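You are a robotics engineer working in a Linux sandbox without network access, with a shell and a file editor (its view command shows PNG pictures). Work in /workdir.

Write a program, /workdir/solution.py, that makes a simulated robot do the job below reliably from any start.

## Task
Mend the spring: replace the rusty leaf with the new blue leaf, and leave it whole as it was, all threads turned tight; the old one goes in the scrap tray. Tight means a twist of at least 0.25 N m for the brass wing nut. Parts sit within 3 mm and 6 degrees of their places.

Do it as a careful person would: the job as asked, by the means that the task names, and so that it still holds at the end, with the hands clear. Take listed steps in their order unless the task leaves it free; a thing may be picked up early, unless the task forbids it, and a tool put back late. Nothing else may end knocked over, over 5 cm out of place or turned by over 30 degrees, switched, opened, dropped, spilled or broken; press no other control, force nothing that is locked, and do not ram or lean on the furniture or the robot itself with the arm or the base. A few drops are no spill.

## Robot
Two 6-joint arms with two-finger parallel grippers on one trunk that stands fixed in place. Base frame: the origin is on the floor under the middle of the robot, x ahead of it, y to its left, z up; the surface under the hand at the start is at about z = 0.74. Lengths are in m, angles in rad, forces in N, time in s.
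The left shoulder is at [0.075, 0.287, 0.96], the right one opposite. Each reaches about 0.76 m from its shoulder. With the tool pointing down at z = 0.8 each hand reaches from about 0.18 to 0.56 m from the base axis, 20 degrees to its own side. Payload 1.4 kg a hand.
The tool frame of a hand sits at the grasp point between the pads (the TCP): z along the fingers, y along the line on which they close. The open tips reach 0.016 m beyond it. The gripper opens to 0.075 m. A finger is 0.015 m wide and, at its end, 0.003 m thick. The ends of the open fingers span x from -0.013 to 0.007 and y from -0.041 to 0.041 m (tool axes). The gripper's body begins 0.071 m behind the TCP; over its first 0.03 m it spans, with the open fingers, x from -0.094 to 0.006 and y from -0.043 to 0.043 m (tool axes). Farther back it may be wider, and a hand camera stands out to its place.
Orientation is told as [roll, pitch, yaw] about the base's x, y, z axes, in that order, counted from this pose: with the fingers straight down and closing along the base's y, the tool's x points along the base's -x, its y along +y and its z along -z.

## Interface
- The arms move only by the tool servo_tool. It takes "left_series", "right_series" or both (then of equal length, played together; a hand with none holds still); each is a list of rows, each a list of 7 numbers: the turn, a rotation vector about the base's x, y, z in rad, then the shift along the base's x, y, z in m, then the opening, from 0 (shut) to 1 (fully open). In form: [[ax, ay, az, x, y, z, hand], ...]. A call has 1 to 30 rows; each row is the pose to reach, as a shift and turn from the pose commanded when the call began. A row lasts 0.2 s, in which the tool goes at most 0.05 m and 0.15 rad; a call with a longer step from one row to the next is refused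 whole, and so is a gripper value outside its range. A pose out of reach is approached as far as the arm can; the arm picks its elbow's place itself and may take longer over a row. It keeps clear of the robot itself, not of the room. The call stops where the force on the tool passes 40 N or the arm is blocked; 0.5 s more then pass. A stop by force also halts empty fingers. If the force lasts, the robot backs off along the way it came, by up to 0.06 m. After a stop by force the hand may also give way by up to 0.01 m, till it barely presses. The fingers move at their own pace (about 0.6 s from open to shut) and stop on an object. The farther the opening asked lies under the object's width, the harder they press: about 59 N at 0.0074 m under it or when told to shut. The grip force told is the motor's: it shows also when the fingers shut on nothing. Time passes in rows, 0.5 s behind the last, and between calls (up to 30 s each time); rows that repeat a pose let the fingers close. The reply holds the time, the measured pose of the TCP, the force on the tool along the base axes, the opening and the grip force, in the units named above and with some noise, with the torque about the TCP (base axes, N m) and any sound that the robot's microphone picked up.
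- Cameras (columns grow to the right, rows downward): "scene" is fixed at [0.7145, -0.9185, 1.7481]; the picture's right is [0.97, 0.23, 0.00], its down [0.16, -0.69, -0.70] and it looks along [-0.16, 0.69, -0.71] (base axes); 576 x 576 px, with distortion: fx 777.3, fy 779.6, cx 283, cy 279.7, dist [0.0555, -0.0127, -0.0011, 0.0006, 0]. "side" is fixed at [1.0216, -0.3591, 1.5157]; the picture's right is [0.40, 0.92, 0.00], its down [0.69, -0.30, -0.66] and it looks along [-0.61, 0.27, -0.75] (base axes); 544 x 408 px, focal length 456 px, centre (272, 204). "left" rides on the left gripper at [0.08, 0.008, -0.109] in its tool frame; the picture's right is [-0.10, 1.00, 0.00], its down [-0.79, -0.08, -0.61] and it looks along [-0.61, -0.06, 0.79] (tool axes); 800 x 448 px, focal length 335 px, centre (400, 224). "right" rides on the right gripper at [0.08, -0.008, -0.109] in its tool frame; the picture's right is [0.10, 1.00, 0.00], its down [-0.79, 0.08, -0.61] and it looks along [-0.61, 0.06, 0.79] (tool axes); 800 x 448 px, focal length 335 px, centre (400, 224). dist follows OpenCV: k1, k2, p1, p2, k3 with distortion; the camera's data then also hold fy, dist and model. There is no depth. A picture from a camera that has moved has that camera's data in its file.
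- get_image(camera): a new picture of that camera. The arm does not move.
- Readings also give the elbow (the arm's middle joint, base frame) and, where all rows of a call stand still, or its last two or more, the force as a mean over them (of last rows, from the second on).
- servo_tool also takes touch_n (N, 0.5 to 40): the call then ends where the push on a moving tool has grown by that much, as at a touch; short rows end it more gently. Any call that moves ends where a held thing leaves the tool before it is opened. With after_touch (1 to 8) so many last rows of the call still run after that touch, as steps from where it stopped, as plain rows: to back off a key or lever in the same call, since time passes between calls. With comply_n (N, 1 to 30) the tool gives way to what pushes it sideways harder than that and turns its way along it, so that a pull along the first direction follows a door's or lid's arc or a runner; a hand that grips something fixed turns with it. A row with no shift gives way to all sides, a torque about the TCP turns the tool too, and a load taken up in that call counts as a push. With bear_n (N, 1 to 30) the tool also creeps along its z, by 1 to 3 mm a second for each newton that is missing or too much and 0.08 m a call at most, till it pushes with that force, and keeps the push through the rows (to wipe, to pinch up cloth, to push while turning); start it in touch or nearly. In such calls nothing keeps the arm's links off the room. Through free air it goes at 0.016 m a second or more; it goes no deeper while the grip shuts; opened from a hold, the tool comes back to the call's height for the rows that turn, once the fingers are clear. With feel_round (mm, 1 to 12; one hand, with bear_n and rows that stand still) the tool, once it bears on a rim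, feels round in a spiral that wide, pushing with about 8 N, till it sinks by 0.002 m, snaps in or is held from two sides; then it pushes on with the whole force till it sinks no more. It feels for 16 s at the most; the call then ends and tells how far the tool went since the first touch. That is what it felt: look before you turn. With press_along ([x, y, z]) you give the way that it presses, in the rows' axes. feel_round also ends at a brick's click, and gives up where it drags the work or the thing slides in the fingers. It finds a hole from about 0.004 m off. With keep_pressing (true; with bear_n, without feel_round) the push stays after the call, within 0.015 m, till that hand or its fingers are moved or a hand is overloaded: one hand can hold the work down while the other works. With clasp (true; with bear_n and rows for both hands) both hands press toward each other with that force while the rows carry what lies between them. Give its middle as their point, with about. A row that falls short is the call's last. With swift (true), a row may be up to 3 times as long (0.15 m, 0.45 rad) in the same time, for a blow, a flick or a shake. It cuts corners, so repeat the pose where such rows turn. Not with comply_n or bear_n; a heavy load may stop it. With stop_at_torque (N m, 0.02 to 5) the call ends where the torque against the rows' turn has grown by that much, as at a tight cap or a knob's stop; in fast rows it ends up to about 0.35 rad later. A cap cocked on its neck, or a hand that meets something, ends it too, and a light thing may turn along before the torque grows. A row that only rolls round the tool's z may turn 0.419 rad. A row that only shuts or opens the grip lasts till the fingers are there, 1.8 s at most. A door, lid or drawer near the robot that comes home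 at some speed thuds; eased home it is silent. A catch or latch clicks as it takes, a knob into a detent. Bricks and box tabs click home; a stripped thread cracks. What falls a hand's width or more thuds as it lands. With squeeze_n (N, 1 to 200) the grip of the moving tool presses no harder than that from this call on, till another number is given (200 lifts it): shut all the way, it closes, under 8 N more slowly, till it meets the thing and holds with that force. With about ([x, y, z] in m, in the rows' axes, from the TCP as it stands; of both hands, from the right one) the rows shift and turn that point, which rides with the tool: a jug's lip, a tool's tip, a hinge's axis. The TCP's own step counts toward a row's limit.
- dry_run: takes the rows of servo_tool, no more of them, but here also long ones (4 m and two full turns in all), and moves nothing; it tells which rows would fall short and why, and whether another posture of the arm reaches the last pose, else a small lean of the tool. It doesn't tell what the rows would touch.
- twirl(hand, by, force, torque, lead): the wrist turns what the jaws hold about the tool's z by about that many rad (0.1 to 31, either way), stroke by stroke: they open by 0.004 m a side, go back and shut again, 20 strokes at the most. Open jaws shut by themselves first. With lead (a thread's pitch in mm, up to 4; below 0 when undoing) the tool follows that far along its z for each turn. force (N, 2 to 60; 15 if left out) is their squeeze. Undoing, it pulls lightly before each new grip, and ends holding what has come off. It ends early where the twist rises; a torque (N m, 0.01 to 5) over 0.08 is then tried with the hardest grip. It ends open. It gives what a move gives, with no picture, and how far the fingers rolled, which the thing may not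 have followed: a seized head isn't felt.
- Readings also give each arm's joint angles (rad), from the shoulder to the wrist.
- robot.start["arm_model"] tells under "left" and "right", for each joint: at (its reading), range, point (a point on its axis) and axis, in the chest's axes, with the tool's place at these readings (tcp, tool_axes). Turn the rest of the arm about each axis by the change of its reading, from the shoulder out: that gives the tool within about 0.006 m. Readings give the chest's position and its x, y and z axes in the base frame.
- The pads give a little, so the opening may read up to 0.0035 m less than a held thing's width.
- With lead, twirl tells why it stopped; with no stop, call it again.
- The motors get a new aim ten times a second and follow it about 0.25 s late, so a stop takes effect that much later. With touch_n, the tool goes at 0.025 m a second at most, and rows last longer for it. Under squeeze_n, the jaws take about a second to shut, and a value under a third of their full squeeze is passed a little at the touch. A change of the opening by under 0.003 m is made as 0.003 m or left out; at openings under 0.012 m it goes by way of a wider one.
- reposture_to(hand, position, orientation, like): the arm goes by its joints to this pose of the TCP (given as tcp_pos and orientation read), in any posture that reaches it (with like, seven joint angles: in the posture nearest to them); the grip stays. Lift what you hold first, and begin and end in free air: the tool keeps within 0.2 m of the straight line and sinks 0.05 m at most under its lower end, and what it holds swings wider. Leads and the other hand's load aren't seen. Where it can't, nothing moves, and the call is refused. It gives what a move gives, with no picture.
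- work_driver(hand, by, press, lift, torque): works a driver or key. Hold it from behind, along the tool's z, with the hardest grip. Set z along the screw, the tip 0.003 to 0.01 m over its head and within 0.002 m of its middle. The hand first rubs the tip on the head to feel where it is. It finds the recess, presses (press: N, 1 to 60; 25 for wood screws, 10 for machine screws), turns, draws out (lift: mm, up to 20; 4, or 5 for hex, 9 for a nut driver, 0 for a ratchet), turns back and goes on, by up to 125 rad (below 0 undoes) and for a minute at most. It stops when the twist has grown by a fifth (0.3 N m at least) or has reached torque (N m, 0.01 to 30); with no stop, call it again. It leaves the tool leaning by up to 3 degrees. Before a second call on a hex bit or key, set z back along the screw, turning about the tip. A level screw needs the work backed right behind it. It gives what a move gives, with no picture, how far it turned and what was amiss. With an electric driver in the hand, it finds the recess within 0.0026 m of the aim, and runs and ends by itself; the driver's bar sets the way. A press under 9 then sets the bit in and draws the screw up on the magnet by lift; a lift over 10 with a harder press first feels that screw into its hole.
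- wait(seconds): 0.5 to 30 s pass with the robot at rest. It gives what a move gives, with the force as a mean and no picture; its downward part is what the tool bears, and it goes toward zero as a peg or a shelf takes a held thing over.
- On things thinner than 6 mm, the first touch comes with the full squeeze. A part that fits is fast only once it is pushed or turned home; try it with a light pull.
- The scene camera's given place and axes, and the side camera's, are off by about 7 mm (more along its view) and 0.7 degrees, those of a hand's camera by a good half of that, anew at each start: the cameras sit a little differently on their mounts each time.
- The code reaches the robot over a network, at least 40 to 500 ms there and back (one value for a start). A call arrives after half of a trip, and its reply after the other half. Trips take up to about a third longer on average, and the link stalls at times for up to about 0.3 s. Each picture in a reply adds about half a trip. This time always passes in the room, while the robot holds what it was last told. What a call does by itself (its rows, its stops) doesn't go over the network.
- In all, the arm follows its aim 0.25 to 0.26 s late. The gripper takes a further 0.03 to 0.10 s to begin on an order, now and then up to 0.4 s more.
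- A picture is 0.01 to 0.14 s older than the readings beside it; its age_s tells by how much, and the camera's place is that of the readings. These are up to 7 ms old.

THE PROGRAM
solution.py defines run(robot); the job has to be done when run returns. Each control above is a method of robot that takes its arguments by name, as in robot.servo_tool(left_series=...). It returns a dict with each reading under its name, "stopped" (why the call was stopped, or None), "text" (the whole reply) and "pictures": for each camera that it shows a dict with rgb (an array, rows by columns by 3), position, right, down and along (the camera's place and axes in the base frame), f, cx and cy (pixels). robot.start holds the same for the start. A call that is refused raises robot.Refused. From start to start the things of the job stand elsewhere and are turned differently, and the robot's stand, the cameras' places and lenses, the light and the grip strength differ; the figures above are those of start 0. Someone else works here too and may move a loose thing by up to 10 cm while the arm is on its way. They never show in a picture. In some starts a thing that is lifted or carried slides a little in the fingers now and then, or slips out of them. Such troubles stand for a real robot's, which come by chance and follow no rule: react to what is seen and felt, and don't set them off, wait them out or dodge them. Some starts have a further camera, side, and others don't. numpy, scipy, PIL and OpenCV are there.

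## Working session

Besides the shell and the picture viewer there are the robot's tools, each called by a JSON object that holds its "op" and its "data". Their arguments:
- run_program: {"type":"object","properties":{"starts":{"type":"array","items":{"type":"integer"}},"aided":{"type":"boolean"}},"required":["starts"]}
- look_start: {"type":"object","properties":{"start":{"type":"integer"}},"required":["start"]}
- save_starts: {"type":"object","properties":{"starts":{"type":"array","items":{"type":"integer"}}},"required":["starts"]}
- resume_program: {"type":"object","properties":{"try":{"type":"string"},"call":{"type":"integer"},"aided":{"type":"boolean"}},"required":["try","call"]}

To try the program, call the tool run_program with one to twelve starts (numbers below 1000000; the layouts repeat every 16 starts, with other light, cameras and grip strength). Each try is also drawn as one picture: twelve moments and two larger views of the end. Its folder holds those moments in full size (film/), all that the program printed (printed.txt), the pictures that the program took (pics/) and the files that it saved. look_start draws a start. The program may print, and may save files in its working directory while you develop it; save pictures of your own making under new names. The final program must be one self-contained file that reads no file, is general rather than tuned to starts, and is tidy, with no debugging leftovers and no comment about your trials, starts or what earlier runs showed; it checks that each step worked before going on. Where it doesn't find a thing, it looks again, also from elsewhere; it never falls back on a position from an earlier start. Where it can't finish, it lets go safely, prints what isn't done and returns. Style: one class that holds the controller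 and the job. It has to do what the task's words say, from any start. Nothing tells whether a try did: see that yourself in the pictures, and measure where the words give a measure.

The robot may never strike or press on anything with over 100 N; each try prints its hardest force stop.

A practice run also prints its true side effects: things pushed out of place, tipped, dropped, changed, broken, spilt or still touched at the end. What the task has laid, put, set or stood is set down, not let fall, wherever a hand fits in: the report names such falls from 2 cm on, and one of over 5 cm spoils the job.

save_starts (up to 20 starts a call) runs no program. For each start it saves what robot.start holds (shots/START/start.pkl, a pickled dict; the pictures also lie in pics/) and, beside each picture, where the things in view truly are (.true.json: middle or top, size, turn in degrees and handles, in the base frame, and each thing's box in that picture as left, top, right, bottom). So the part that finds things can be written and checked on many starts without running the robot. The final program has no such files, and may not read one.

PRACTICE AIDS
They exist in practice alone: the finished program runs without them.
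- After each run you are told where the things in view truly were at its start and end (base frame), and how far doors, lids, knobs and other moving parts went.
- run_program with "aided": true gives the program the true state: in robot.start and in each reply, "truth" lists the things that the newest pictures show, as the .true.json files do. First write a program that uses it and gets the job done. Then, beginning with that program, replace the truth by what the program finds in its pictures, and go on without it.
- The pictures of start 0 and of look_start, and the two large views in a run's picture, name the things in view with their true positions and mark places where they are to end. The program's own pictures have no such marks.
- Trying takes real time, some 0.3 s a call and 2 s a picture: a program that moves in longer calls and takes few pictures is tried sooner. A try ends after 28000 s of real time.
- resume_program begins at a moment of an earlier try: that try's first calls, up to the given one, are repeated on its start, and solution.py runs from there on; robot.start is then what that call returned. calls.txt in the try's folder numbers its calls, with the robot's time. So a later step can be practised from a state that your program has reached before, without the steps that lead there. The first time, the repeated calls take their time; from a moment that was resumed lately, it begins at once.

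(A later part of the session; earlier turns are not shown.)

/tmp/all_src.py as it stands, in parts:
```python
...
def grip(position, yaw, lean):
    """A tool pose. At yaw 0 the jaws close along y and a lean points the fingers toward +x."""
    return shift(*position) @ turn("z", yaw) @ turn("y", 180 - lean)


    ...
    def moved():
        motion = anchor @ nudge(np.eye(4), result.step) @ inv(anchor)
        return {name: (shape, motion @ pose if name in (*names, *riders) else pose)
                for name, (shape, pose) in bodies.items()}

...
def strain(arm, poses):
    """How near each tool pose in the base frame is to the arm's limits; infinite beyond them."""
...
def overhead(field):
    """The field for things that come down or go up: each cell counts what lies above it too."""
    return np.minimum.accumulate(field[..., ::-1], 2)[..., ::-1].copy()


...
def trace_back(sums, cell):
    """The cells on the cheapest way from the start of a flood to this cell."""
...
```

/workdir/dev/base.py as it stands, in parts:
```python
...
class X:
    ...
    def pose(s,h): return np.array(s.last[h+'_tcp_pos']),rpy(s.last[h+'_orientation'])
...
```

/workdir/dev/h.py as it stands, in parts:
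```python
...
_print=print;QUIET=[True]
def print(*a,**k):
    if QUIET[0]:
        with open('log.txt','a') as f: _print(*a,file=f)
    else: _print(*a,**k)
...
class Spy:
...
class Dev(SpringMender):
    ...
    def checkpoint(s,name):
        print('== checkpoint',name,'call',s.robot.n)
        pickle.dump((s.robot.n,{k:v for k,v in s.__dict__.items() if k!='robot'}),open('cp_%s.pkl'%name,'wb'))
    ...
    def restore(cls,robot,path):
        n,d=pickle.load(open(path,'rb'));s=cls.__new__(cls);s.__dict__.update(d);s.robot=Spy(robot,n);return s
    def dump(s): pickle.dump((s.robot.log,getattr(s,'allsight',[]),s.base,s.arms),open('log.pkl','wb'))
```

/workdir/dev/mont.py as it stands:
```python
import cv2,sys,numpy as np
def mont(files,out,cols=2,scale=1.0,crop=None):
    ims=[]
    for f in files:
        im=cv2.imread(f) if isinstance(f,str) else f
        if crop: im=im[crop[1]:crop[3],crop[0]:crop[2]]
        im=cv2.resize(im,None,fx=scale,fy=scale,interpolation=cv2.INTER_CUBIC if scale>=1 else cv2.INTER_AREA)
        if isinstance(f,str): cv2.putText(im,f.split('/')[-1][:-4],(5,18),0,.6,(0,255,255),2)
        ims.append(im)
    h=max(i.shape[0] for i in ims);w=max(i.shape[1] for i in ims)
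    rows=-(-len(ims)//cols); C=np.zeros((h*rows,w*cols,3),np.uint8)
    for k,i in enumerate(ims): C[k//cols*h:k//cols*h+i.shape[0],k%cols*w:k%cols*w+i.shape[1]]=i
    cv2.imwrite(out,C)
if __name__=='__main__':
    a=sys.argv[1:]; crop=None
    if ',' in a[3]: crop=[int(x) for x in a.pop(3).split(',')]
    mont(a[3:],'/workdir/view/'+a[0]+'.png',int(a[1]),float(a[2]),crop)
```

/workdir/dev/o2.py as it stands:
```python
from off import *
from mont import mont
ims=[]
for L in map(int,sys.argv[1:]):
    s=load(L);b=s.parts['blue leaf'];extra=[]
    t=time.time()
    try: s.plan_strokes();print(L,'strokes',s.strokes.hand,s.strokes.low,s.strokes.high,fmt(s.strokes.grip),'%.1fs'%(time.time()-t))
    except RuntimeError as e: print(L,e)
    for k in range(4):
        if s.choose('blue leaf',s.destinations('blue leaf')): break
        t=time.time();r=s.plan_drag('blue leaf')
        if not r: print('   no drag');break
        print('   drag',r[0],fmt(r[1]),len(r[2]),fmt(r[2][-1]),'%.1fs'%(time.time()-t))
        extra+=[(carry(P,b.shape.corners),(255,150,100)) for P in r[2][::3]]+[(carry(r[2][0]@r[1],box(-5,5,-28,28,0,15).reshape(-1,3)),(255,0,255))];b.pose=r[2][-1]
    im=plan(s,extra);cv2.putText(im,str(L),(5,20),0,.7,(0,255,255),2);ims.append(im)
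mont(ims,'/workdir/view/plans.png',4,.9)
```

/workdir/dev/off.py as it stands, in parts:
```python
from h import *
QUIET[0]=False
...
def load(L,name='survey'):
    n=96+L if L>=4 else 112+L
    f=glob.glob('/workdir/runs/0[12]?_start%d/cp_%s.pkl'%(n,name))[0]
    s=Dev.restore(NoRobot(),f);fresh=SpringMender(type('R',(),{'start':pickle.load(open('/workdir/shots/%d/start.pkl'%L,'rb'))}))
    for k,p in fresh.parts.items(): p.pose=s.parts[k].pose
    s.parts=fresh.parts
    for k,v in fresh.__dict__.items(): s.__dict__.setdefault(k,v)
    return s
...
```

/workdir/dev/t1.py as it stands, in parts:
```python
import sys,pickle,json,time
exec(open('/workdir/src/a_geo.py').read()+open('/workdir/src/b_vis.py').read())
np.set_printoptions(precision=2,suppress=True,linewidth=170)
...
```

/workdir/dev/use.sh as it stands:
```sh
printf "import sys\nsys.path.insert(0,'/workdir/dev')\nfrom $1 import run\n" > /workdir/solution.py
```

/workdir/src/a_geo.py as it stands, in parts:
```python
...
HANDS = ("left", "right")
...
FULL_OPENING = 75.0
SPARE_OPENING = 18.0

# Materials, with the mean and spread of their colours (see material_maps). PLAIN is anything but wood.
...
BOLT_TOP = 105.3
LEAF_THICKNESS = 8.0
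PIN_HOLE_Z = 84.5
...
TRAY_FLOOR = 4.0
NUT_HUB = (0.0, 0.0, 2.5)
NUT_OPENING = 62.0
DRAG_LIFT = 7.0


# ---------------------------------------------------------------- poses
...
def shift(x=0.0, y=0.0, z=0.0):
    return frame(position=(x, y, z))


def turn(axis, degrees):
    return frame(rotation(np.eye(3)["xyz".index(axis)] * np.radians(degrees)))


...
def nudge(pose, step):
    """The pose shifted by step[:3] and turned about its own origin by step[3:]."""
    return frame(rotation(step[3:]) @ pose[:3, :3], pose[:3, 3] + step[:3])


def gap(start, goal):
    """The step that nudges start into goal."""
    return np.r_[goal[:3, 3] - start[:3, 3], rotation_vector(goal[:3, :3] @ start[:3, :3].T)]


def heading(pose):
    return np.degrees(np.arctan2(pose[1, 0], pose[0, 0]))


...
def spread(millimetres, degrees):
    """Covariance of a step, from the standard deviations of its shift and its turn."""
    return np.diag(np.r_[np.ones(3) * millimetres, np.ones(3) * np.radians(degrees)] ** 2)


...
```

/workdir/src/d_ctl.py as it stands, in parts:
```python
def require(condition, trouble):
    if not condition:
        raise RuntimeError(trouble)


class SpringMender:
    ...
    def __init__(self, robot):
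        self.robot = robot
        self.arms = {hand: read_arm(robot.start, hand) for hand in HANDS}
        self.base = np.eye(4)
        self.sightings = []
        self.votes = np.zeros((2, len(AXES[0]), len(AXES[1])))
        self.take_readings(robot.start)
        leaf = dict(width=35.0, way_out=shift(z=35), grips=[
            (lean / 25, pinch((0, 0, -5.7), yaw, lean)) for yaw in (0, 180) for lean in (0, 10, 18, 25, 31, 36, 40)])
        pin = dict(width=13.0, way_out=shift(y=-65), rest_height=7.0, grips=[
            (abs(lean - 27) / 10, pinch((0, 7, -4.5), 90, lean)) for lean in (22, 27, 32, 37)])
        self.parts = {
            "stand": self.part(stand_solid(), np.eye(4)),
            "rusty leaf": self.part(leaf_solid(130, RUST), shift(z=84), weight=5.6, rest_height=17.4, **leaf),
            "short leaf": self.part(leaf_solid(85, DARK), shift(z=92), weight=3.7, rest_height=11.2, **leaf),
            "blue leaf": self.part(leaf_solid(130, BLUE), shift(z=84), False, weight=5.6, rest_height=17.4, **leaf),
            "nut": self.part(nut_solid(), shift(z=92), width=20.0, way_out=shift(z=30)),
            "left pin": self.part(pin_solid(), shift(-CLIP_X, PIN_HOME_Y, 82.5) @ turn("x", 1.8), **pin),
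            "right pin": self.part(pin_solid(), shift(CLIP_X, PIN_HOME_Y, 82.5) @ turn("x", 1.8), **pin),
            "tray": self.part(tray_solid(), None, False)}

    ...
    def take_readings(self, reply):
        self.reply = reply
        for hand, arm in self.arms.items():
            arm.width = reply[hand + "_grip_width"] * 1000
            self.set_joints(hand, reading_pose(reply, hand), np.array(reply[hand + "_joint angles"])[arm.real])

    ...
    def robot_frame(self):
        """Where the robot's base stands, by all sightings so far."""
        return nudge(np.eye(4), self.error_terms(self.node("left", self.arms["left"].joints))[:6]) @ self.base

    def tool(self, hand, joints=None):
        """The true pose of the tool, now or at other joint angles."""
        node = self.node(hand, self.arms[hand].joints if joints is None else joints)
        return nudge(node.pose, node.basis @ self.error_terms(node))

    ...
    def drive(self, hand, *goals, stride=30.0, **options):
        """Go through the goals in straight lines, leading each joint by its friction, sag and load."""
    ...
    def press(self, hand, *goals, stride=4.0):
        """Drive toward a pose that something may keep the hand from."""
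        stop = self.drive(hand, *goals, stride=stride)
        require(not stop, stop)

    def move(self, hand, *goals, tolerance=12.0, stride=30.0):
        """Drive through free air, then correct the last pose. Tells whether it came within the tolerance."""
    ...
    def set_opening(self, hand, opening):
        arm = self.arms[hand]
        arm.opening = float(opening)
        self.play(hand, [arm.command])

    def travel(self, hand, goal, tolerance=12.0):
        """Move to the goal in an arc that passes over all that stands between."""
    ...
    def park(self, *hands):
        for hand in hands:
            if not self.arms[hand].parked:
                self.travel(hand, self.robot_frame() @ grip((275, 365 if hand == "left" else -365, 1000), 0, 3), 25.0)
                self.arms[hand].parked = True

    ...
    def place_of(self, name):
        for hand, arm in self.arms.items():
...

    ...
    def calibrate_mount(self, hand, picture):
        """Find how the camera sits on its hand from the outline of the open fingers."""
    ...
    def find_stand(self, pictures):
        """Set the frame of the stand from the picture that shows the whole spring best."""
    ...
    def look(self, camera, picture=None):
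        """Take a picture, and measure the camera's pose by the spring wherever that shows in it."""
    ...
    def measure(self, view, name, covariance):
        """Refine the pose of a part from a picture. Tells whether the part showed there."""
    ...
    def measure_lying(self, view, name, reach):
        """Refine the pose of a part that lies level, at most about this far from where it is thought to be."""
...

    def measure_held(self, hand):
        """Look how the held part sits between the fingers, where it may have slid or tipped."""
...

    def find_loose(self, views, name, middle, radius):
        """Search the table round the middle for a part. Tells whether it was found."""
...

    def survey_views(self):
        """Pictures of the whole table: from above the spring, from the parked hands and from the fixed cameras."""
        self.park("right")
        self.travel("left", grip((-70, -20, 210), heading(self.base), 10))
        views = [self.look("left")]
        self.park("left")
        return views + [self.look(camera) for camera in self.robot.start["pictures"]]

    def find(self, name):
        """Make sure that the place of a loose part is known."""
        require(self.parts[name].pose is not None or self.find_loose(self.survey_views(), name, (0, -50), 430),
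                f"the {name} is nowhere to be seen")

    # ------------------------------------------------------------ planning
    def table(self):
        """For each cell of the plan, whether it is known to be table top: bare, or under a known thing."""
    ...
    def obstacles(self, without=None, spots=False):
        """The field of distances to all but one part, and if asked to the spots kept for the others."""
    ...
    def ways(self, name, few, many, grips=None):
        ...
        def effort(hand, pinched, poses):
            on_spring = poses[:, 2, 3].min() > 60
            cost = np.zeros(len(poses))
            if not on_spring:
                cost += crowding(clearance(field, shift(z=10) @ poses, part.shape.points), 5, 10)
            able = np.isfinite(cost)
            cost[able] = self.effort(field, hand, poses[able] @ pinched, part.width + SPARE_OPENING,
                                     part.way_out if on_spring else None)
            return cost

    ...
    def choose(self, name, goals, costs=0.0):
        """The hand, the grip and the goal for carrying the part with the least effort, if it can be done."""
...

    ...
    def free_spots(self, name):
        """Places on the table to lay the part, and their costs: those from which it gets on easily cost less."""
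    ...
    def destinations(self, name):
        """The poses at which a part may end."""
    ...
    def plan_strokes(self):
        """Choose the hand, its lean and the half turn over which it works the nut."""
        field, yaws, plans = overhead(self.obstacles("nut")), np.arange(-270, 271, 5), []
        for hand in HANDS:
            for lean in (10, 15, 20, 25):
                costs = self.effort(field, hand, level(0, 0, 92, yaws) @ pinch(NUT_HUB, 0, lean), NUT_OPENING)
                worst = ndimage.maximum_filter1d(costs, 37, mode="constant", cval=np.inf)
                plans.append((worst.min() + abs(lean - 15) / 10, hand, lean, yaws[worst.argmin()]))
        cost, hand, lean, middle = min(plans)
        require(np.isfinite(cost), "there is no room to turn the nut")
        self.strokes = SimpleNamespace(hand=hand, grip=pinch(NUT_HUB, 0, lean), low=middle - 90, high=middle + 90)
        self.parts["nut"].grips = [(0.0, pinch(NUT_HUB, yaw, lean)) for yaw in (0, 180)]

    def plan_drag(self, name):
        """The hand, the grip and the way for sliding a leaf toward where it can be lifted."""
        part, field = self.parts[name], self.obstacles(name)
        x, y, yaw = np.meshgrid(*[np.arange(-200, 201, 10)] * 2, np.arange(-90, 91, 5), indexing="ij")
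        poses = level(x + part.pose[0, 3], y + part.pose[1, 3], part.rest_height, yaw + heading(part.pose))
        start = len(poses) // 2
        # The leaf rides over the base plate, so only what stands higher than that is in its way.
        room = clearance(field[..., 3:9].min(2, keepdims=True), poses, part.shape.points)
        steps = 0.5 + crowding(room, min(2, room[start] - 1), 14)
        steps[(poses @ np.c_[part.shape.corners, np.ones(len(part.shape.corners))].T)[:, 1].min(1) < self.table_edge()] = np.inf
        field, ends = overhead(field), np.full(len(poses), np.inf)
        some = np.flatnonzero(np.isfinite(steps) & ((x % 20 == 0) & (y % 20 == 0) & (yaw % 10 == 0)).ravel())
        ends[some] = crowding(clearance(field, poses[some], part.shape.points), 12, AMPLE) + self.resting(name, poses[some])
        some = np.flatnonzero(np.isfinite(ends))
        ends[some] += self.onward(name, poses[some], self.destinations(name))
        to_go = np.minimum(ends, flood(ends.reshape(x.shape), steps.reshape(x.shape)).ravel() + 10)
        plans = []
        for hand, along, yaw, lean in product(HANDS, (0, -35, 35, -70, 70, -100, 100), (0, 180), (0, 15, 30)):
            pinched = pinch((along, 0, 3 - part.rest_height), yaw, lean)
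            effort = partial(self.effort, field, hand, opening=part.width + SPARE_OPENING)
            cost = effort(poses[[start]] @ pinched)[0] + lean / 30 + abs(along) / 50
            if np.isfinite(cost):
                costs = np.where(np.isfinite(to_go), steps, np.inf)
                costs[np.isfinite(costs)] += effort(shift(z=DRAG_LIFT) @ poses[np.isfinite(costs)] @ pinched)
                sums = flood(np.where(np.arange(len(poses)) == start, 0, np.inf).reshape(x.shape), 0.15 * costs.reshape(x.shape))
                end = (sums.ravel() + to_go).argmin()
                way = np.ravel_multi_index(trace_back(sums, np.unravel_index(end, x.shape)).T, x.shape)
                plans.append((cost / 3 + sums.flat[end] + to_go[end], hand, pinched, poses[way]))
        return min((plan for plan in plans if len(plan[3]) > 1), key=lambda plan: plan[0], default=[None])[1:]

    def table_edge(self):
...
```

```bash
cd /workdir; python - <<'E'
s=open('src/d_ctl.py').read()
s=s.replace("(0, 180), (0, 15, 30)):","(0, 180), (-15, 0, 15, 30)):").replace("+ lean / 30 + abs(along) / 50","+ abs(lean) / 30 + abs(along) / 50")
s=s.replace('''        leaf = dict(width=35.0, way_out=shift(z=35), grips=[
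''','''        leaf = dict(width=35.0, opening=53.0, way_out=shift(z=35), grips=[
''')
s=s.replace("pin = dict(width=13.0, way_out","pin = dict(width=13.0, opening=31.0, way_out")
s=s.replace('''width=20.0, way_out=shift(z=30)),''','''width=20.0, opening=62.0, way_out=shift(z=30)),''')
s=s.replace("part.width + SPARE_OPENING","part.opening").replace("lean), NUT_OPENING)",'lean), nut.opening)')
s=s.replace('''        field, yaws, plans = overhead(self.obstacles("nut")), np.arange(-270, 271, 5), []
''','''        nut, field, yaws, plans = self.parts["nut"], overhead(self.obstacles("nut")), np.arange(-270, 271, 5), []
''').replace('self.parts["nut"].grips = ','nut.grips = ')
open('src/d_ctl.py','w').write(s)
s=open('src/a_geo.py').read()
s=s.replace("SPARE_OPENING = 18.0\n","").replace("NUT_OPENING = 62.0\n","NUT_PITCH = 1.5\nNUT_TIGHT = 0.6\n")
s=s.replace("DRAG_LIFT = 7.0\n","""DRAG_LIFT = 7.0
AIMS = np.array([(0, 0), (0, 0), (1, 0), (-1, 0), (0, 1), (0, -1), (1, 1), (-1, -1), (1, -1), (-1, 1)]) * 1.4
""")
open('src/a_geo.py','w').write(s)
E
cat > src/e_job.py <<'E'

    # ------------------------------------------------------------ handling

    def sight(self, hand, name, reach):
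        """Measure a part that is not in a hand, and search round its place if it has been moved."""
        view, part = self.look(hand), self.parts[name]
        if part.fitted:
            seen = any(self.measure(view, name, covariance) for covariance in part.play)
        else:
            seen = self.measure_lying(view, name, reach) or self.find_loose([view], name, part.pose[:2, 3], 140)
        if not seen:
            part.pose, part.fitted = None, False
        require(seen, f"the {name} is not where it was")

    def grasp(self, name, plan):
        """Take hold of a part. plan() gives the hand, the grip and its purpose, and is asked again if the part moved."""
        part = self.parts[name]
        for _ in range(5):
            self.find(name)
            hand, pinched, purpose = plan() or require(False, f"no hand can get at the {name}")
            arm, planned = self.arms[hand], part.pose
            self.park(*(other for other in HANDS if other != hand))
            arm.opening = part.opening
            self.travel(hand, shift(z=24 if part.fitted else 70) @ part.pose @ pinched, 4.0 if part.fitted else 12.0)
            self.sight(hand, name, 30)
            if not part.fitted and near(part.pose, planned, 10, 8):
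                self.move(hand, shift(z=24) @ part.pose @ pinched, tolerance=4.0)
                self.sight(hand, name, 6)
            if near(part.pose, planned, 10, 25 if name == "nut" else 8):
                break
        else:
            require(False, f"the {name} doesn't stay in its place")
        self.move(hand, part.pose @ pinched, tolerance=(2, 2, 1.2), stride=8.0)
        self.set_opening(hand, 0)
        # The jaws centre the part between them; along their faces it stays as it lay.
        part.pose = nudge(inv(pinched), gap(inv(pinched), inv(self.tool(hand)) @ part.pose) * (1, 0, 1, 0, 1, 0))
        arm.held = name
        require(self.holding(hand), f"the {name} is not well between the fingers")
        return hand, purpose

    def holding(self, hand):
        arm = self.arms[hand]
        return abs(arm.width - self.parts[arm.held].width) < 2.5

    def release(self, hand):
        arm = self.arms[hand]
        part = self.parts[arm.held]
        part.pose, arm.held, arm.load = self.place_of(arm.held), None, 0.0
        self.set_opening(hand, part.opening)

    def rise(self, hand, height=35.0):
        self.move(hand, shift(z=height) @ self.tool(hand), stride=10.0)

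    def aim_held(self, hand, pose):
        """The tool's pose that puts the held part at this pose."""
        return pose @ inv(self.parts[self.arms[hand].held].pose)

    def lift_out(self, hand):
        """Draw the held part out of the spring, or lift it off the table."""
        arm = self.arms[hand]
        part = self.parts[arm.held]
        arm.load = part.weight
        self.move(hand, (part.way_out if part.fitted else shift(z=35)) @ self.tool(hand), stride=5.0)
        part.fitted = False

    def set_down(self, hand, goal, sink=3.0):
        """Lower the held part till the support bears it, let go, and see that it stays."""
        arm, name = self.arms[hand], self.arms[hand].held
        self.move(hand, self.aim_held(hand, shift(z=6) @ goal), tolerance=4.0, stride=6.0)
        arm.load = 0.0
        self.press(hand, self.aim_held(hand, shift(z=-sink) @ goal))
        self.release(hand)
        self.rise(hand)
        self.sight(hand, name, 10)

    def lay(self, hand, goal):
        self.travel(hand, self.aim_held(hand, shift(z=25) @ goal))
        self.measure_held(hand)
        self.set_down(hand, goal)

    def seek(self, hand, start, push, needed):
        """Push the held part along from its start pose; where it doesn't get in as far as needed, try beside."""
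        name, along = self.arms[hand].held, np.array(push) / norm(push)
        for offset in AIMS @ [(1, 0, 0), np.cross(along, (1, 0, 0))]:
            self.move(hand, self.aim_held(hand, start), tolerance=2.5, stride=6.0)
            self.measure_held(hand)
            aim = self.aim_held(hand, shift(*offset) @ start)
            self.move(hand, aim, tolerance=0.8 + 1.5 * np.abs(along))
            self.press(hand, shift(*push) @ aim, stride=2.0)
            self.measure_held(hand)
            if gap(start, self.place_of(name))[:3] @ along > needed:
                return
        require(False, f"the {name} doesn't go in")

    def drag(self, name):
        hand, way = self.grasp(name, partial(self.plan_drag, name))
        arm, part = self.arms[hand], self.parts[name]
        arm.load = part.weight * 125 / (125 + norm(part.pose[:3, 3]))
        self.move(hand, *(self.aim_held(hand, shift(z=DRAG_LIFT) @ pose) for pose in way), stride=8.0)
        self.set_down(hand, way[-1], 1.0)

    def free(self, name):
        """Slide a leaf out from under what keeps it from being lifted."""
        for _ in range(6):
            self.find(name)
            if self.parts[name].fitted or self.choose(name, self.destinations(name)) or self.choose(name, *self.free_spots(name)):
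                return
            self.drag(name)
        require(False, f"the {name} can't be got free")

    def plan_pick(self, name, goals, costs=0.0):
        """As choose, with a deeper grip where the part lies on the table."""
        part, plan = self.parts[name], self.choose(name, goals, costs)
        if plan and not part.fitted and "leaf" in name:
            plan[1] = shift(z=5.7 - min(11, part.rest_height - 2.5)) @ plan[1]
        return plan

    def plan_aside(self, name):
        spot = self.parts[name].spot
        return (spot is not None and self.plan_pick(name, spot[None])) or self.plan_pick(name, *self.free_spots(name))

    def put_aside(self, name):
        hand, goal = self.grasp(name, partial(self.plan_aside, name))
        self.lift_out(hand)
        self.lay(hand, goal)
        self.parts[name].spot = None

    def fetch(self, name):
        """Pick a part up with a grip that gets it to its destination, by way of other places if need be."""
        for _ in range(4):
            self.find(name)
            if self.choose(name, self.destinations(name)):
                hand, goal = self.grasp(name, lambda: self.plan_pick(name, self.destinations(name)))
                self.lift_out(hand)
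                return hand, goal
            if self.plan_aside(name):
                self.put_aside(name)
            else:
                self.drag(name)
        require(False, f"the {name} can't be brought to its place")

    # ------------------------------------------------------------ the nut

    def on_nut(self, yaw, height):
        return shift(z=height) @ turn("z", yaw) @ self.strokes.grip

    def sweep(self, start, end, height):
        """Tool poses that turn the nut from one yaw to another and follow its thread."""
        yaws = np.linspace(start, end, int(abs(end - start) / 7) + 2)[1:]
        return [self.on_nut(yaw, height + (yaw - start) / 360 * NUT_PITCH) for yaw in yaws]

    def grip_nut(self, begin, sense):
        """Grip the nut's hub across its wings, as near to the yaw begin as they allow. Gives the yaw and the height."""
        nut = self.parts["nut"]

        def plan():
            yaw = begin + sense * max((sense * (heading(nut.pose) - begin) + 25) % 180 - 25, 0)
            return self.strokes.hand, inv(nut.pose) @ self.on_nut(yaw, nut.pose[2, 3]), yaw

        return self.grasp("nut", plan)[1], self.place_of("nut")[2, 3]

    def unscrew(self):
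        hand, nut = self.strokes.hand, self.parts["nut"]
        for _ in range(24):
            if not nut.fitted:
                return
            yaw, height = self.grip_nut(self.strokes.low, 1)
            self.press(hand, *self.sweep(yaw, self.strokes.high, height + 1), stride=30.0)
            if height > 97:
                self.press(hand, self.on_nut(self.strokes.high, height + 25))
                if self.place_of("nut")[2, 3] > height + 12:
                    self.lift_out(hand)
                    self.measure_held(hand)
                    self.lay(hand, self.plan_aside("nut")[2])
                    nut.spot = None
                    return
                self.press(hand, self.on_nut(self.strokes.high, height))
            self.release(hand)
        require(False, "the nut doesn't come off")

    def twist(self, hand):
        """The torque with which the resting hand turns the nut clockwise."""
        self.take_readings(self.robot.wait(seconds=0.5))
        return self.reply[hand + "_moment"][2]

    def screw_on(self):
        hand, nut, low = self.strokes.hand, self.parts["nut"], self.strokes.low
        for _ in range(30):
            if nut.fitted:
                yaw, height = self.grip_nut(self.strokes.high, -1)
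            else:
                goal = self.fetch("nut")[1]
                self.travel(hand, self.aim_held(hand, shift(z=20) @ goal))
                self.seek(hand, shift(z=5) @ goal, (0, 0, -15), 7)
                yaw, height, nut.fitted = self.strokes.high, 96, True
            stop = self.drive(hand, *self.sweep(yaw, low, height - 1), stop_at_torque=0.35)
            require(self.holding(hand), "the nut has slipped out")
            if stop and self.tighten(hand):
                return
            self.release(hand)
        require(False, "the nut doesn't get tight")

    def tighten(self, hand):
        """Turn the seated nut on in small steps. Tells whether it got tight before the stroke ran out."""
        low, height = self.strokes.low, self.place_of("nut")[2, 3]
        reached, twist = low + (heading(self.tool(hand) @ inv(self.strokes.grip)) - low + 90) % 360 - 90, 0
        for yaw in np.arange(reached - 4, low - 16, -4):
            self.press(hand, self.on_nut(yaw, height - 1))
            twist = self.twist(hand)
            if twist > NUT_TIGHT:
                break
        if twist < 0.7 * NUT_TIGHT:
            return False
        self.press(hand, self.tool(hand))
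        self.release(hand)
        self.rise(hand)
        self.sight(hand, "nut", 0)
        require(self.parts["nut"].pose[2, 3] < 93.5, "the nut jams above its seat")
        return True

    # ------------------------------------------------------------ the job

    def survey(self):
        pictures = self.robot.start["pictures"]
        for hand in HANDS:
            self.calibrate_mount(hand, pictures[hand])
        require(self.find_stand(pictures), "the spring is nowhere to be seen")
        for hand in HANDS:
            self.look(hand, pictures[hand])
        views = self.survey_views()
        require(views[0].sure, "the spring is not where it seemed to be")
        for name in ("blue leaf", "tray"):
            require(self.find_loose(views, name, (0, -50), 430), f"the {name} is nowhere to be seen")

    def make_room(self):
        """Get the blue leaf to where it can be lifted, and keep a spot for each part that comes off."""
        self.free("blue leaf")
        self.plan_strokes()
        for name in ("rusty leaf", "short leaf", "nut", "left pin", "right pin"):
            if name != "rusty leaf" or not self.choose(name, self.destinations(name)):
                self.parts[name].spot = (self.choose(name, *self.free_spots(name)) or [None])[-1]

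    def take_off(self, name):
        if self.parts[name].fitted:
            self.put_aside(name)
        self.find(name)

    def scrap(self):
        name, tray = "rusty leaf", self.parts["tray"]
        hand, goal = self.fetch(name)
        inside = inv(tray.pose) @ goal
        self.travel(hand, self.aim_held(hand, shift(z=45) @ goal))
        view = self.measure_held(hand)
        if not self.measure_lying(view, "tray", 10):
            require(self.find_loose([view], "tray", tray.pose[:2, 3], 140), "the tray is not where it was")
        self.move(hand, self.aim_held(hand, shift(z=35) @ tray.pose @ inside))
        self.parts[name].rest_height += TRAY_FLOOR
        self.set_down(hand, tray.pose @ inside)

    def stack(self, name):
        hand, goal = self.fetch(name)
        part, above = self.parts[name], shift(z=BOLT_TOP + LEAF_THICKNESS + 5 - goal[2, 3]) @ goal
        # Over the bolt the leaf hides the spring from the camera, so the hand first looks from beside it.
        self.travel(hand, self.aim_held(hand, shift(y=-45, z=10) @ above))
        self.measure_held(hand)
        self.seek(hand, above, (0, 0, -16), 8)
        part.fitted = True
        self.set_down(hand, goal)
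        require(near(part.pose, goal, 2.5, 3), f"the {name} doesn't sit in its place")

    def insert(self, name):
        hand, part = self.fetch(name)[0], self.parts[name]
        at = partial(shift, part.home[0, 3], z=PIN_HOLE_Z)
        self.travel(hand, self.aim_held(hand, at(-106)))
        self.seek(hand, at(-97), (0, 20, 0), 11)
        part.fitted = True
        self.seek(hand, at(-60), (0, 24, 0), 17)
        self.press(hand, self.tool(hand))
        self.release(hand)
        self.rise(hand)
        self.sight(hand, name, 0)
        require(near(part.pose, part.home, 2.5, 6), f"the {name} is not home")

    def steps(self):
        return [("look the bench over", self.survey),
                ("make room", self.make_room),
                ("take out the left pin", partial(self.take_off, "left pin")),
                ("take out the right pin", partial(self.take_off, "right pin")),
                ("take off the nut", self.unscrew),
                ("take off the short leaf", partial(self.take_off, "short leaf")),
                ("put the rusty leaf in the tray", self.scrap),
                ("put on the blue leaf", partial(self.stack, "blue leaf")),
                ("put on the short leaf", partial(self.stack, "short leaf")),
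                ("screw the nut tight", self.screw_on),
                ("put in the left pin", partial(self.insert, "left pin")),
                ("put in the right pin", partial(self.insert, "right pin")),
                ("move the hands clear", partial(self.park, *HANDS))]
E
python - <<'E'
s=open('/workdir/src/a_geo.py').read()
s=s.replace('''def heading(pose):''','''def near(pose, other, millimetres, degrees):
    step = gap(pose, other)
    return norm(step[:3]) < millimetres and norm(step[3:]) < np.radians(degrees)


def heading(pose):''')
open('/workdir/src/a_geo.py','w').write(s)
s=open('/workdir/src/d_ctl.py').read()
s=s.replace("way_out=shift(z=35), grips=[","way_out=shift(z=35), play=[spread((0.7, 0.7, 1.5), (1, 1, 3))], grips=[")
s=s.replace("rest_height=7.0, grips=[","rest_height=7.0,\n                   play=[spread((0.7, 2, 1), 2), spread((1, 25, 1.5), 3)], grips=[")
s=s.replace("way_out=shift(z=30)),","way_out=shift(z=30),\n                             play=[spread((0.3, 0.3, 1.5), (0.5, 0.5, 10)), spread((0.5, 0.5, 3), (1, 1, 50))]),")
open('/workdir/src/d_ctl.py','w').write(s)
E
cat > dev/j.py <<'E'
"""run the steps one by one, with a checkpoint after each; resumes from /workdir/dev/from.txt if robot.start is not a true start"""
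from h import *
import traceback
def run(robot):
    first=0
    if robot.start['time']>1:
        path,first=open('/workdir/dev/from.txt').read().split();first=int(first)
        s=Dev.restore(robot,path)
    else: s=Dev(Spy(robot))
    try:
        for k,(title,step) in enumerate(s.steps()):
            if k<first: continue
            t=time.time();c=time.process_time();n=s.robot.n;print('=== step',k,title)
            step();s.checkpoint(str(k+1));_print('%d:#%d/%ds/%dcpu'%(k,s.robot.n,time.time()-t,time.process_time()-c),end=' ')
    except Exception as e:
        print(traceback.format_exc());_print('FAILED at call',s.robot.n,repr(e))
    finally: s.dump()
E
sed -i 's/^from h import \*$/from h import *\nfrom h import _print/' dev/j.py; sh dev/use.sh j; cd dev; python o2.py 11
```

```text
11 strokes left -50 130 (-1.7 0.0 19.3 | 180.0 15.0 180.0) 0.2sTraceback (most recent call last):
  File "/workdir/dev/o2.py", line 11, in <module>
    t=time.time();r=s.plan_drag('blue leaf')
                    ~~~~~~~~~~~^^^^^^^^^^^^^
  File "/tmp/all_src.py", line 1118, in plan_drag
    way = np.ravel_multi_index(trace_back(sums, np.unravel_index(end, x.shape)).T, x.shape)
                               ~~~~~~~~~~^^^^^^^^^^^^^^^^^^^^^^^^^^^^^^^^^^^^^^
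  File "/tmp/all_src.py", line 645, in trace_back
    way.insert(0, way[0] + np.unravel_index(around.argmin(), around.shape) - 1)
                                            ~~~~~~~~~~~~~^^
ValueError: attempt to get argmin of an empty sequence
```

```bash
cd /workdir/dev; cat > o4.py <<'E'
from off import *
from mont import mont
ims=[]
for L in (11,3,5,1):
    s=load(L);w,sh=s.votes
    im=np.dstack([np.where(sh>.2,0,120),np.where(sh>.2,255*w/np.maximum(sh,1e-3),0),np.where(sh>.2,80,0)]).astype(np.uint8)
    ims.append(cv2.resize(im.transpose(1,0,2)[::-1],None,fx=2,fy=2,interpolation=0)[70:440])
ims+=[cv2.resize(cv2.imread('/workdir/runs/019_start107/ov_%s.jpg'%t),(522,370)) for t in('000_left','003_left','007_left','005_scene')]
mont(ims,'/workdir/view/a.png',4,.9)
E
python o4.py
```

```text
(no output)
```

View /workdir/view/a.png

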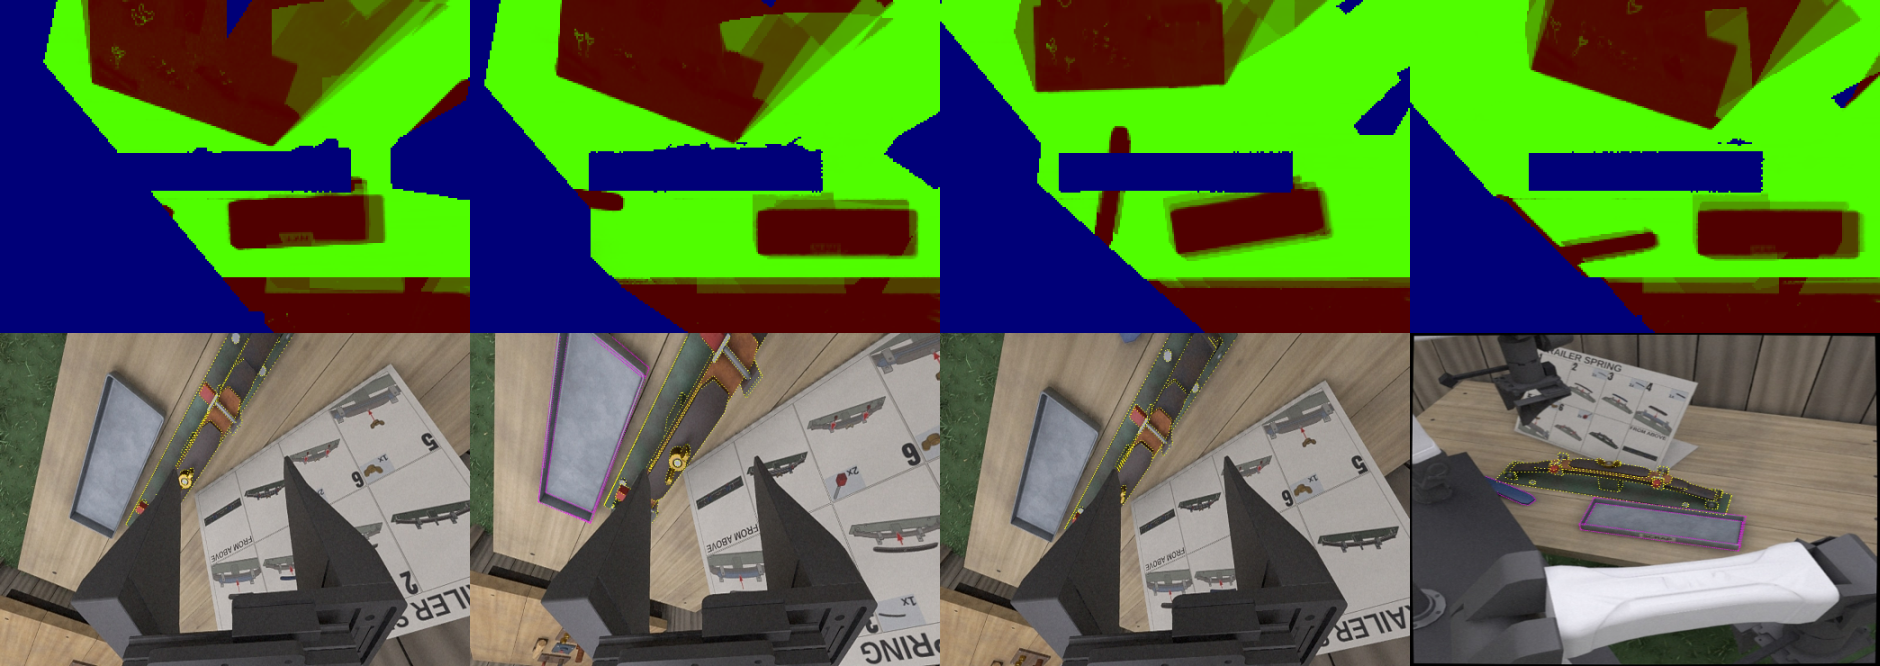

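```bash
cd /workdir; python - <<'E'
s=open('src/d_ctl.py').read()
old=s[s.index('    def survey_views(self):'):s.index('    def find(self, name):')]
s=s.replace(old,'''    def survey_views(self):
        """Pictures of the whole table: from above the spring, to either side, and then from all cameras."""
        self.park("right")
        views = []
        for pose in (grip((-70, -20, 210), heading(self.base), 10),
                     self.robot_frame() @ grip((290, 270, 990), -75, -15),
                     self.robot_frame() @ grip((270, 380, 990), 100, -15)):
            self.travel("left", pose)
            views.append(self.look("left"))
        self.park("left")
        return views + [self.look(camera) for camera in self.robot.start["pictures"]]

''')
s=s.replace('''                end = (sums.ravel() + to_go).argmin()
                way = np.ravel_multi_index(trace_back(sums, np.unravel_index(end, x.shape)).T, x.shape)
                plans.append((cost / 3 + sums.flat[end] + to_go[end], hand, pinched, poses[way]))
        return min((plan for plan in plans if len(plan[3]) > 1), key=lambda plan: plan[0], default=[None])[1:]
''','''                totals = cost / 3 + sums.ravel() + to_go
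                if totals.min() < totals[start]:
                    way = trace_back(sums, np.unravel_index(totals.argmin(), x.shape))
                    plans.append((totals.min(), hand, pinched, poses[np.ravel_multi_index(way.T, x.shape)]))
        return min(plans, key=lambda plan: plan[0], default=[None])[1:]
''')
open('src/d_ctl.py','w').write(s)
E
cd dev; python - <<'E'
from off import *
s=load(11)
print(strain(s.arms['left'],np.array([grip((290,270,990),-75,-15),grip((270,380,990),100,-15)])))
E
```

```text
[0. 0.]
```

{"op": "run_program", "data": {"starts": [0,4,11,3], "aided": true}}

```text
start 0: the program ran to its end; ended at 53 s after 17 calls; force stops 0; side effects: none; picture: runs/021_start0/film.png
truly, at the start (base frame, m): long black leaf middle [0.47, 0.046, 0.804], turned -45.0 degrees; blue leaf middle [0.281, 0.096, 0.749], turned -50.0 degrees; short black leaf middle [0.47, 0.046, 0.826], turned -45.0 degrees; red clip pin middle [0.389, 0.118, 0.824], turned -45.0 degrees; red clip pin middle [0.542, -0.035, 0.824], turned -45.0 degrees; brass wing nut middle [0.47, 0.046, 0.844], turned -45.0 degrees; rusty leaf middle [0.47, 0.046, 0.815], turned -45.0 degrees; scrap top [0.566, -0.24, 0.744], turned -45.0 degrees; scrap tray middle [0.566, -0.24, 0.752], turned -45.0 degrees
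truly, at the end (base frame, m): long black leaf middle [0.47, 0.046, 0.804], turned -45.0 degrees; blue leaf middle [0.281, 0.096, 0.749], turned -50.0 degrees; short black leaf middle [0.47, 0.046, 0.826], turned -45.0 degrees; red clip pin middle [0.389, 0.118, 0.824], turned -45.0 degrees; red clip pin middle [0.542, -0.035, 0.824], turned -45.0 degrees; brass wing nut middle [0.47, 0.046, 0.844], turned -45.0 degrees; rusty leaf middle [0.47, 0.046, 0.815], turned -45.0 degrees; scrap top [0.566, -0.24, 0.744], turned -45.0 degrees; leaflet middle [0.69, 0.267, 0.873], turned -39.0 degrees; scrap tray middle [0.566, -0.24, 0.752], turned -45.0 degrees
0:#13/33s/10cpu 1:#13/10s/6cpu FAILED at call 17 RuntimeError('the left pin is not well between the fingers')

start 4: the program ran to its end; ended at 117 s after 47 calls; force stops 0; side effects: none; picture: runs/021_start4/film.png
truly, at the start (base frame, m): long black leaf middle [0.435, 0.223, 0.804], turned -45.0 degrees; blue leaf middle [0.305, 0.289, 0.749], turned -139.0 degrees; short black leaf middle [0.435, 0.223, 0.826], turned -45.0 degrees; red clip pin middle [0.354, 0.294, 0.824], turned -45.0 degrees; red clip pin middle [0.507, 0.142, 0.824], turned -45.0 degrees; brass wing nut middle [0.435, 0.223, 0.844], turned -45.0 degrees; rusty leaf middle [0.435, 0.223, 0.815], turned -45.0 degrees; scrap top [0.53, -0.064, 0.744], turned -45.0 degrees; scrap tray middle [0.53, -0.064, 0.752], turned -45.0 degrees; leaflet middle [0.662, 0.426, 0.873], turned -35.0 degrees
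truly, at the end (base frame, m): long black leaf middle [0.435, 0.223, 0.804], turned -45.0 degrees; blue leaf middle [0.371, 0.439, 0.749], turned -60.0 degrees; short black leaf middle [0.435, 0.223, 0.826], turned -45.0 degrees; red clip pin middle [0.252, 0.232, 0.747], turned -180.0 degrees; red clip pin middle [0.507, 0.142, 0.824], turned -45.0 degrees; brass wing nut middle [0.435, 0.223, 0.844], turned -45.0 degrees; rusty leaf middle [0.435, 0.223, 0.815], turned -45.0 degrees; scrap top [0.53, -0.064, 0.744], turned -45.0 degrees; scrap tray middle [0.53, -0.064, 0.752], turned -45.0 degrees; leaflet middle [0.662, 0.426, 0.873], turned -35.0 degrees
0:#13/36s/11cpu 1:#29/31s/10cpu 2:#41/17s/2cpu FAILED at call 47 RuntimeError('the right pin is not well between the fingers')

start 11: the program ran to its end; ended at 85 s after 33 calls; force stops 0; side effects: none; picture: runs/021_start11/film.png
truly, at the start (base frame, m): long black leaf middle [0.4, 0.258, 0.804], turned -45.0 degrees; blue leaf middle [0.169, 0.404, 0.749], turned -62.0 degrees; short black leaf middle [0.4, 0.258, 0.826], turned -45.0 degrees; red clip pin middle [0.318, 0.33, 0.824], turned -45.0 degrees; red clip pin middle [0.471, 0.177, 0.824], turned -45.0 degrees; brass wing nut middle [0.4, 0.258, 0.844], turned -45.0 degrees; rusty leaf middle [0.4, 0.258, 0.815], turned -45.0 degrees; scrap top [0.422, 0.081, 0.744], turned -43.0 degrees; leaflet middle [0.491, 0.47, 0.873], turned -65.0 degrees; scrap tray middle [0.422, 0.081, 0.752], turned -43.0 degrees
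truly, at the end (base frame, m): long black leaf middle [0.4, 0.258, 0.804], turned -45.0 degrees; blue leaf middle [0.299, 0.476, 0.749], turned -42.0 degrees; short black leaf middle [0.4, 0.258, 0.826], turned -45.0 degrees; red clip pin middle [0.318, 0.33, 0.824], turned -45.0 degrees; red clip pin middle [0.471, 0.177, 0.824], turned -45.0 degrees; brass wing nut middle [0.4, 0.258, 0.844], turned -45.0 degrees; rusty leaf middle [0.4, 0.258, 0.815], turned -45.0 degrees; scrap top [0.422, 0.081, 0.744], turned -43.0 degrees; leaflet middle [0.491, 0.471, 0.873], turned -65.0 degrees; scrap tray middle [0.422, 0.081, 0.752], turned -43.0 degrees
0:#13/34s/10cpu 1:#27/34s/9cpu FAILED at call 33 RuntimeError('the left pin is not well between the fingers')

start 3: the program ran to its end; ended at 44 s after 17 calls; force stops 0; side effects: none; picture: runs/021_start3/film.png
truly, at the start (base frame, m): long black leaf middle [0.47, 0.258, 0.804], turned -45.0 degrees; blue leaf middle [0.209, 0.439, 0.749], turned -51.0 degrees; short black leaf middle [0.47, 0.258, 0.826], turned -45.0 degrees; red clip pin middle [0.389, 0.33, 0.824], turned -45.0 degrees; red clip pin middle [0.542, 0.177, 0.824], turned -45.0 degrees; brass wing nut middle [0.47, 0.258, 0.844], turned -45.0 degrees; rusty leaf middle [0.47, 0.258, 0.815], turned -45.0 degrees; scrap top [0.566, -0.028, 0.744], turned -45.0 degrees; scrap tray middle [0.566, -0.028, 0.752], turned -45.0 degrees; leaflet middle [0.561, 0.487, 0.873], turned -66.0 degrees
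truly, at the end (base frame, m): long black leaf middle [0.47, 0.258, 0.804], turned -45.0 degrees; blue leaf middle [0.209, 0.439, 0.749], turned -51.0 degrees; short black leaf middle [0.47, 0.258, 0.826], turned -45.0 degrees; red clip pin middle [0.389, 0.33, 0.824], turned -45.0 degrees; red clip pin middle [0.542, 0.177, 0.824], turned -45.0 degrees; brass wing nut middle [0.47, 0.258, 0.844], turned -45.0 degrees; rusty leaf middle [0.47, 0.258, 0.815], turned -45.0 degrees; scrap top [0.566, -0.028, 0.744], turned -45.0 degrees; leaflet middle [0.561, 0.487, 0.873], turned -66.0 degrees; scrap tray middle [0.566, -0.028, 0.752], turned -45.0 degrees
0:#13/32s/10cpu 1:#13/10s/4cpu FAILED at call 17 RuntimeError('the left pin is not well between the fingers')
```

```bash
cd /workdir; sed -n '/step 1/,$p' runs/021_start4/log.txt | cut -c1-170 | grep -v "^  File\|^    [a-z]*\.\|\^\^\|~~"; for i in 0 11 3; do grep -B4 "open left 0" runs/021_start$i/log.txt | tail -5| cut -c1-170; done
```

```text
=== step 1 make room
  #14 t45 l -> (-131 57 89) off [0.3 -0.2 0.6 | -0.06 0.14 -0.12] F [-0. -0.  1.] M [ 0.    0.01 -0.04] w 53.0 
    fit 015_left stand n 1062 score 0.84 agree 0.76 [1.0 -0.7 0.2 | 0.25 0.25 -0.14] 0.5s
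    fit 015_left blue leaf n 78 score 1.00 agree 0.99 [0.0 0.1 0.1 | 0.01 0.05 0.01] 0.1s
    meas blue leaf True (-138.3 -44.8 17.5 | 0.0 0.1 -94.3) 
  #16 t48 l -> (-131 57 43) off [-0.2 -1.1 -0.6 | -0.29 0.07 -0.07] F [1. 1. 1.] M [-0.04 -0.01 -0.04] w 53.0 
    fit 017_left stand n 1249 score 0.83 agree 0.67 [-0.4 0.3 -0.3 | 0.09 0.07 -0.04] 0.5s
    fit 017_left blue leaf n 84 score 0.98 agree 0.98 [-0.5 0.1 -0.2 | -0.03 -0.23 0.01] 0.1s
    meas blue leaf True (-138.2 -44.3 17.2 | -0.0 -0.2 -94.3) 
  #18 t51 l -> (-131 58 18) off [-1.0 -1.5 -0.9 | -0.24 -0.09 0.16] F [-0. -0.  2.] M [-0.04 -0.03  0.01] w 53.0 
  #19 t52 l -> (-131 58 18) off [-1.1 -1.9 -1.2 | -0.23 0.20 0.10] F [-1. -2.  1.] M [ 0.01 -0.05 -0.04] w 53.0 
  #20 t54 l -> (-131 58 18) off [-0.8 -0.2 -0.2 | -0.06 0.08 0.16] F [-1. -2. -0.] M [-0.03  0.    0.01] w 53.0 
  #21 open left 0 -> 34.8 f 56
  #23 t64 l -> (-298 141 25) off [-0.2 -3.6 -1.8 | -0.86 0.22 -1.21] F [ 0.  1. -5.] M [ 0.01  0.09 -0.17] w 34.8 
  #24 t66 l -> (-298 141 24) off [-0.4 -4.6 -0.7 | -0.65 0.11 -1.04] F [ 0.  2. -5.] M [-0.01  0.09 -0.19] w 34.8 
  #25 t68 l -> (-298 141 24) off [-0.3 -2.8 -0.4 | -0.37 0.04 -0.82] F [-1.  1. -5.] M [-0.03  0.1  -0.22] w 34.8 
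  #26 t69 l -> (-298 141 17) off [0.3 -4.2 0.6 | -0.95 -0.03 -0.25] F [ 1. -3.  1.] M [ 0.04 -0.1  -0.15] w 34.8 
  #27 open left 53 -> 52.8 f 0
  #28 t72 l -> (-297 141 53) off [-0.0 2.4 -0.3 | 0.24 -0.01 0.47] F [ 1.  1. -2.] M [ 0.04  0.03 -0.03] w 52.8 
    fit 029_left stand n 0 score 0.00 agree 0.00 [0.0 0.0 0.0 | 0.00 0.00 0.00] 0.0s
    fit 029_left blue leaf n 179 score 1.00 agree 0.98 [0.8 -0.6 0.9 | -0.01 0.32 -0.10] 0.1s
    meas blue leaf True (-197.6 109.8 18.3 | -0.0 0.3 -14.6) 
== checkpoint 2 call 29
=== step 2 take out the left pin
  #30 t81 l -> (-108 -40 119) off [2.1 -0.5 0.6 | -0.10 -0.77 0.27] F [-1.  0.  1.] M [-0.07 -0.03  0.02] w 30.8 
    fit 031_left stand n 1721 score 0.85 agree 0.71 [1.3 -0.2 -0.7 | 0.48 -0.44 -0.10] 0.6s
    fit 031_left left pin n 77 score 0.97 agree 0.90 [-0.1 2.8 -2.6 | 6.75 -0.20 -0.04] 0.1s
    meas left pin True (-108.1 -38.3 80.0 | 8.5 -0.2 -0.1) 
  #32 t84 l -> (-108 -38 93) off [0.5 -0.3 0.5 | 0.01 -0.30 -0.09] F [0. 1. 1.] M [-0.04  0.04 -0.06] w 30.8 
  #33 open left 0 -> 13.0 f 55
  #34 t89 l -> (-108 -103 93) off [1.2 -0.4 0.3 | -0.19 -0.66 0.01] F [ 1.  1. -1.] M [-0.05  0.01 -0.03] w 13.0 
  #35 t96 l -> (-153 -109 45) off [-1.4 0.1 -1.7 | -0.11 0.71 0.41] F [ 0. -0.  2.] M [0.02 0.07 0.03] w 13.0 
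    fit 036_left stand n 633 score 0.81 agree 0.70 [1.4 -0.2 -0.4 | -0.09 0.25 0.27] 0.3s
    fit 036_left left pin n 63 score 0.83 agree 0.89 [0.4 6.5 -2.0 | -5.85 0.21 0.71] 0.1s
    meas left pin True (-152.5 -112.3 28.6 | -6.1 -0.1 -134.2) in hand (2.6 -0.4 15.3 | 147.1 -0.5 -90.5)
  #37 t98 l -> (-158 -103 27) off [-2.1 0.2 -0.3 | -0.12 0.18 0.26] F [ 0. -2.  0.] M [-0.01  0.06  0.03] w 13.0 
  #38 t100 l -> (-158 -103 18) off [0.0 1.4 -0.2 | 0.32 -0.20 0.11] F [0. 0. 2.] M [ 0.03  0.04 -0.03] w 13.0 
  #39 open left 31 -> 31.0 f 0
  #40 t102 l -> (-158 -103 53) off [1.5 1.1 1.0 | 0.21 -0.49 0.25] F [ 0. -0. -2.] M [0.06 0.07 0.  ] w 31.0 
    fit 041_left stand n 597 score 0.85 agree 0.74 [-0.4 -0.4 0.2 | -0.12 0.11 -0.01] 0.4s
    fit 041_left left pin n 111 score 0.92 agree 0.69 [-1.1 -9.7 -0.4 | 0.24 0.01 0.03] 0.1s
    meas left pin True (-160.0 -98.9 6.6 | 0.2 0.0 -134.9) 
== checkpoint 3 call 41
=== step 3 take out the right pin
  #42 t110 l -> (108 -40 119) off [3.9 -0.6 2.1 | 0.02 -0.68 0.19] F [-0.  0.  2.] M [-0.05  0.02 -0.03] w 31.0 
  #43 t111 l -> (108 -40 119) off [0.6 0.0 -2.0 | -0.17 -0.19 0.23] F [1. 0. 1.] M [-0.02  0.04 -0.01] w 31.0 
    fit 044_left stand n 1643 score 0.86 agree 0.72 [0.5 0.0 1.1 | 0.08 -0.65 0.13] 0.6s
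    fit 044_left right pin n 67 score 0.97 agree 0.91 [0.2 2.9 -1.8 | -0.99 -0.37 -0.33] 0.0s
    meas right pin True (108.2 -38.2 80.8 | 0.8 -0.4 -0.3) 
  #45 t114 l -> (108 -36 93) off [0.6 -0.9 1.9 | 0.04 -0.39 0.22] F [ 0. -0.  1.] M [0.01 0.01 0.08] w 31.0 
  #46 t116 l -> (108 -36 93) off [0.9 0.4 0.7 | 0.04 -0.19 -0.02] F [-1. -1.  1.] M [-0.01  0.04  0.06] w 31.0 
  #47 open left 0 -> 21.8 f 55
Traceback (most recent call last):
RuntimeError: the right pin is not well between the fingers

    meas left pin True (-107.9 -37.6 80.6 | 0.4 -1.0 -0.8) 
  #30 t82 l -> (-108 -36 93) off [-1.3 -0.3 -1.3 | -0.30 0.32 -0.09] F [ 0. -1.  0.] M [0.04 0.04 0.04] w 30.8 
  #31 t83 l -> (-108 -36 93) off [-0.3 -1.4 -1.8 | -0.53 0.13 -0.19] F [ 1.  1. -0.] M [-0.01  0.01  0.  ] w 30.8 
  #32 t84 l -> (-108 -36 93) off [-0.0 -1.0 -0.9 | -0.36 0.12 -0.25] F [ 0.  2. -2.] M [-0.01 -0.01 -0.04] w 30.8 
  #33 open left 0 -> 21.8 f 59
    fit 015_left stand n 1715 score 0.85 agree 0.71 [2.7 0.3 -0.7 | 0.55 0.00 -0.10] 0.6s
    fit 015_left left pin n 80 score 0.97 agree 0.89 [0.1 2.9 -1.8 | -0.79 -0.23 0.21] 0.1s
    meas left pin True (-107.9 -38.2 80.8 | 1.0 -0.2 0.2) 
  #16 t43 l -> (-108 -36 93) off [0.4 0.1 -0.6 | -0.21 0.34 0.07] F [ 2. -1.  2.] M [-0.03  0.02  0.02] w 30.7 
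  #17 open left 0 -> 20.4 f 58
```

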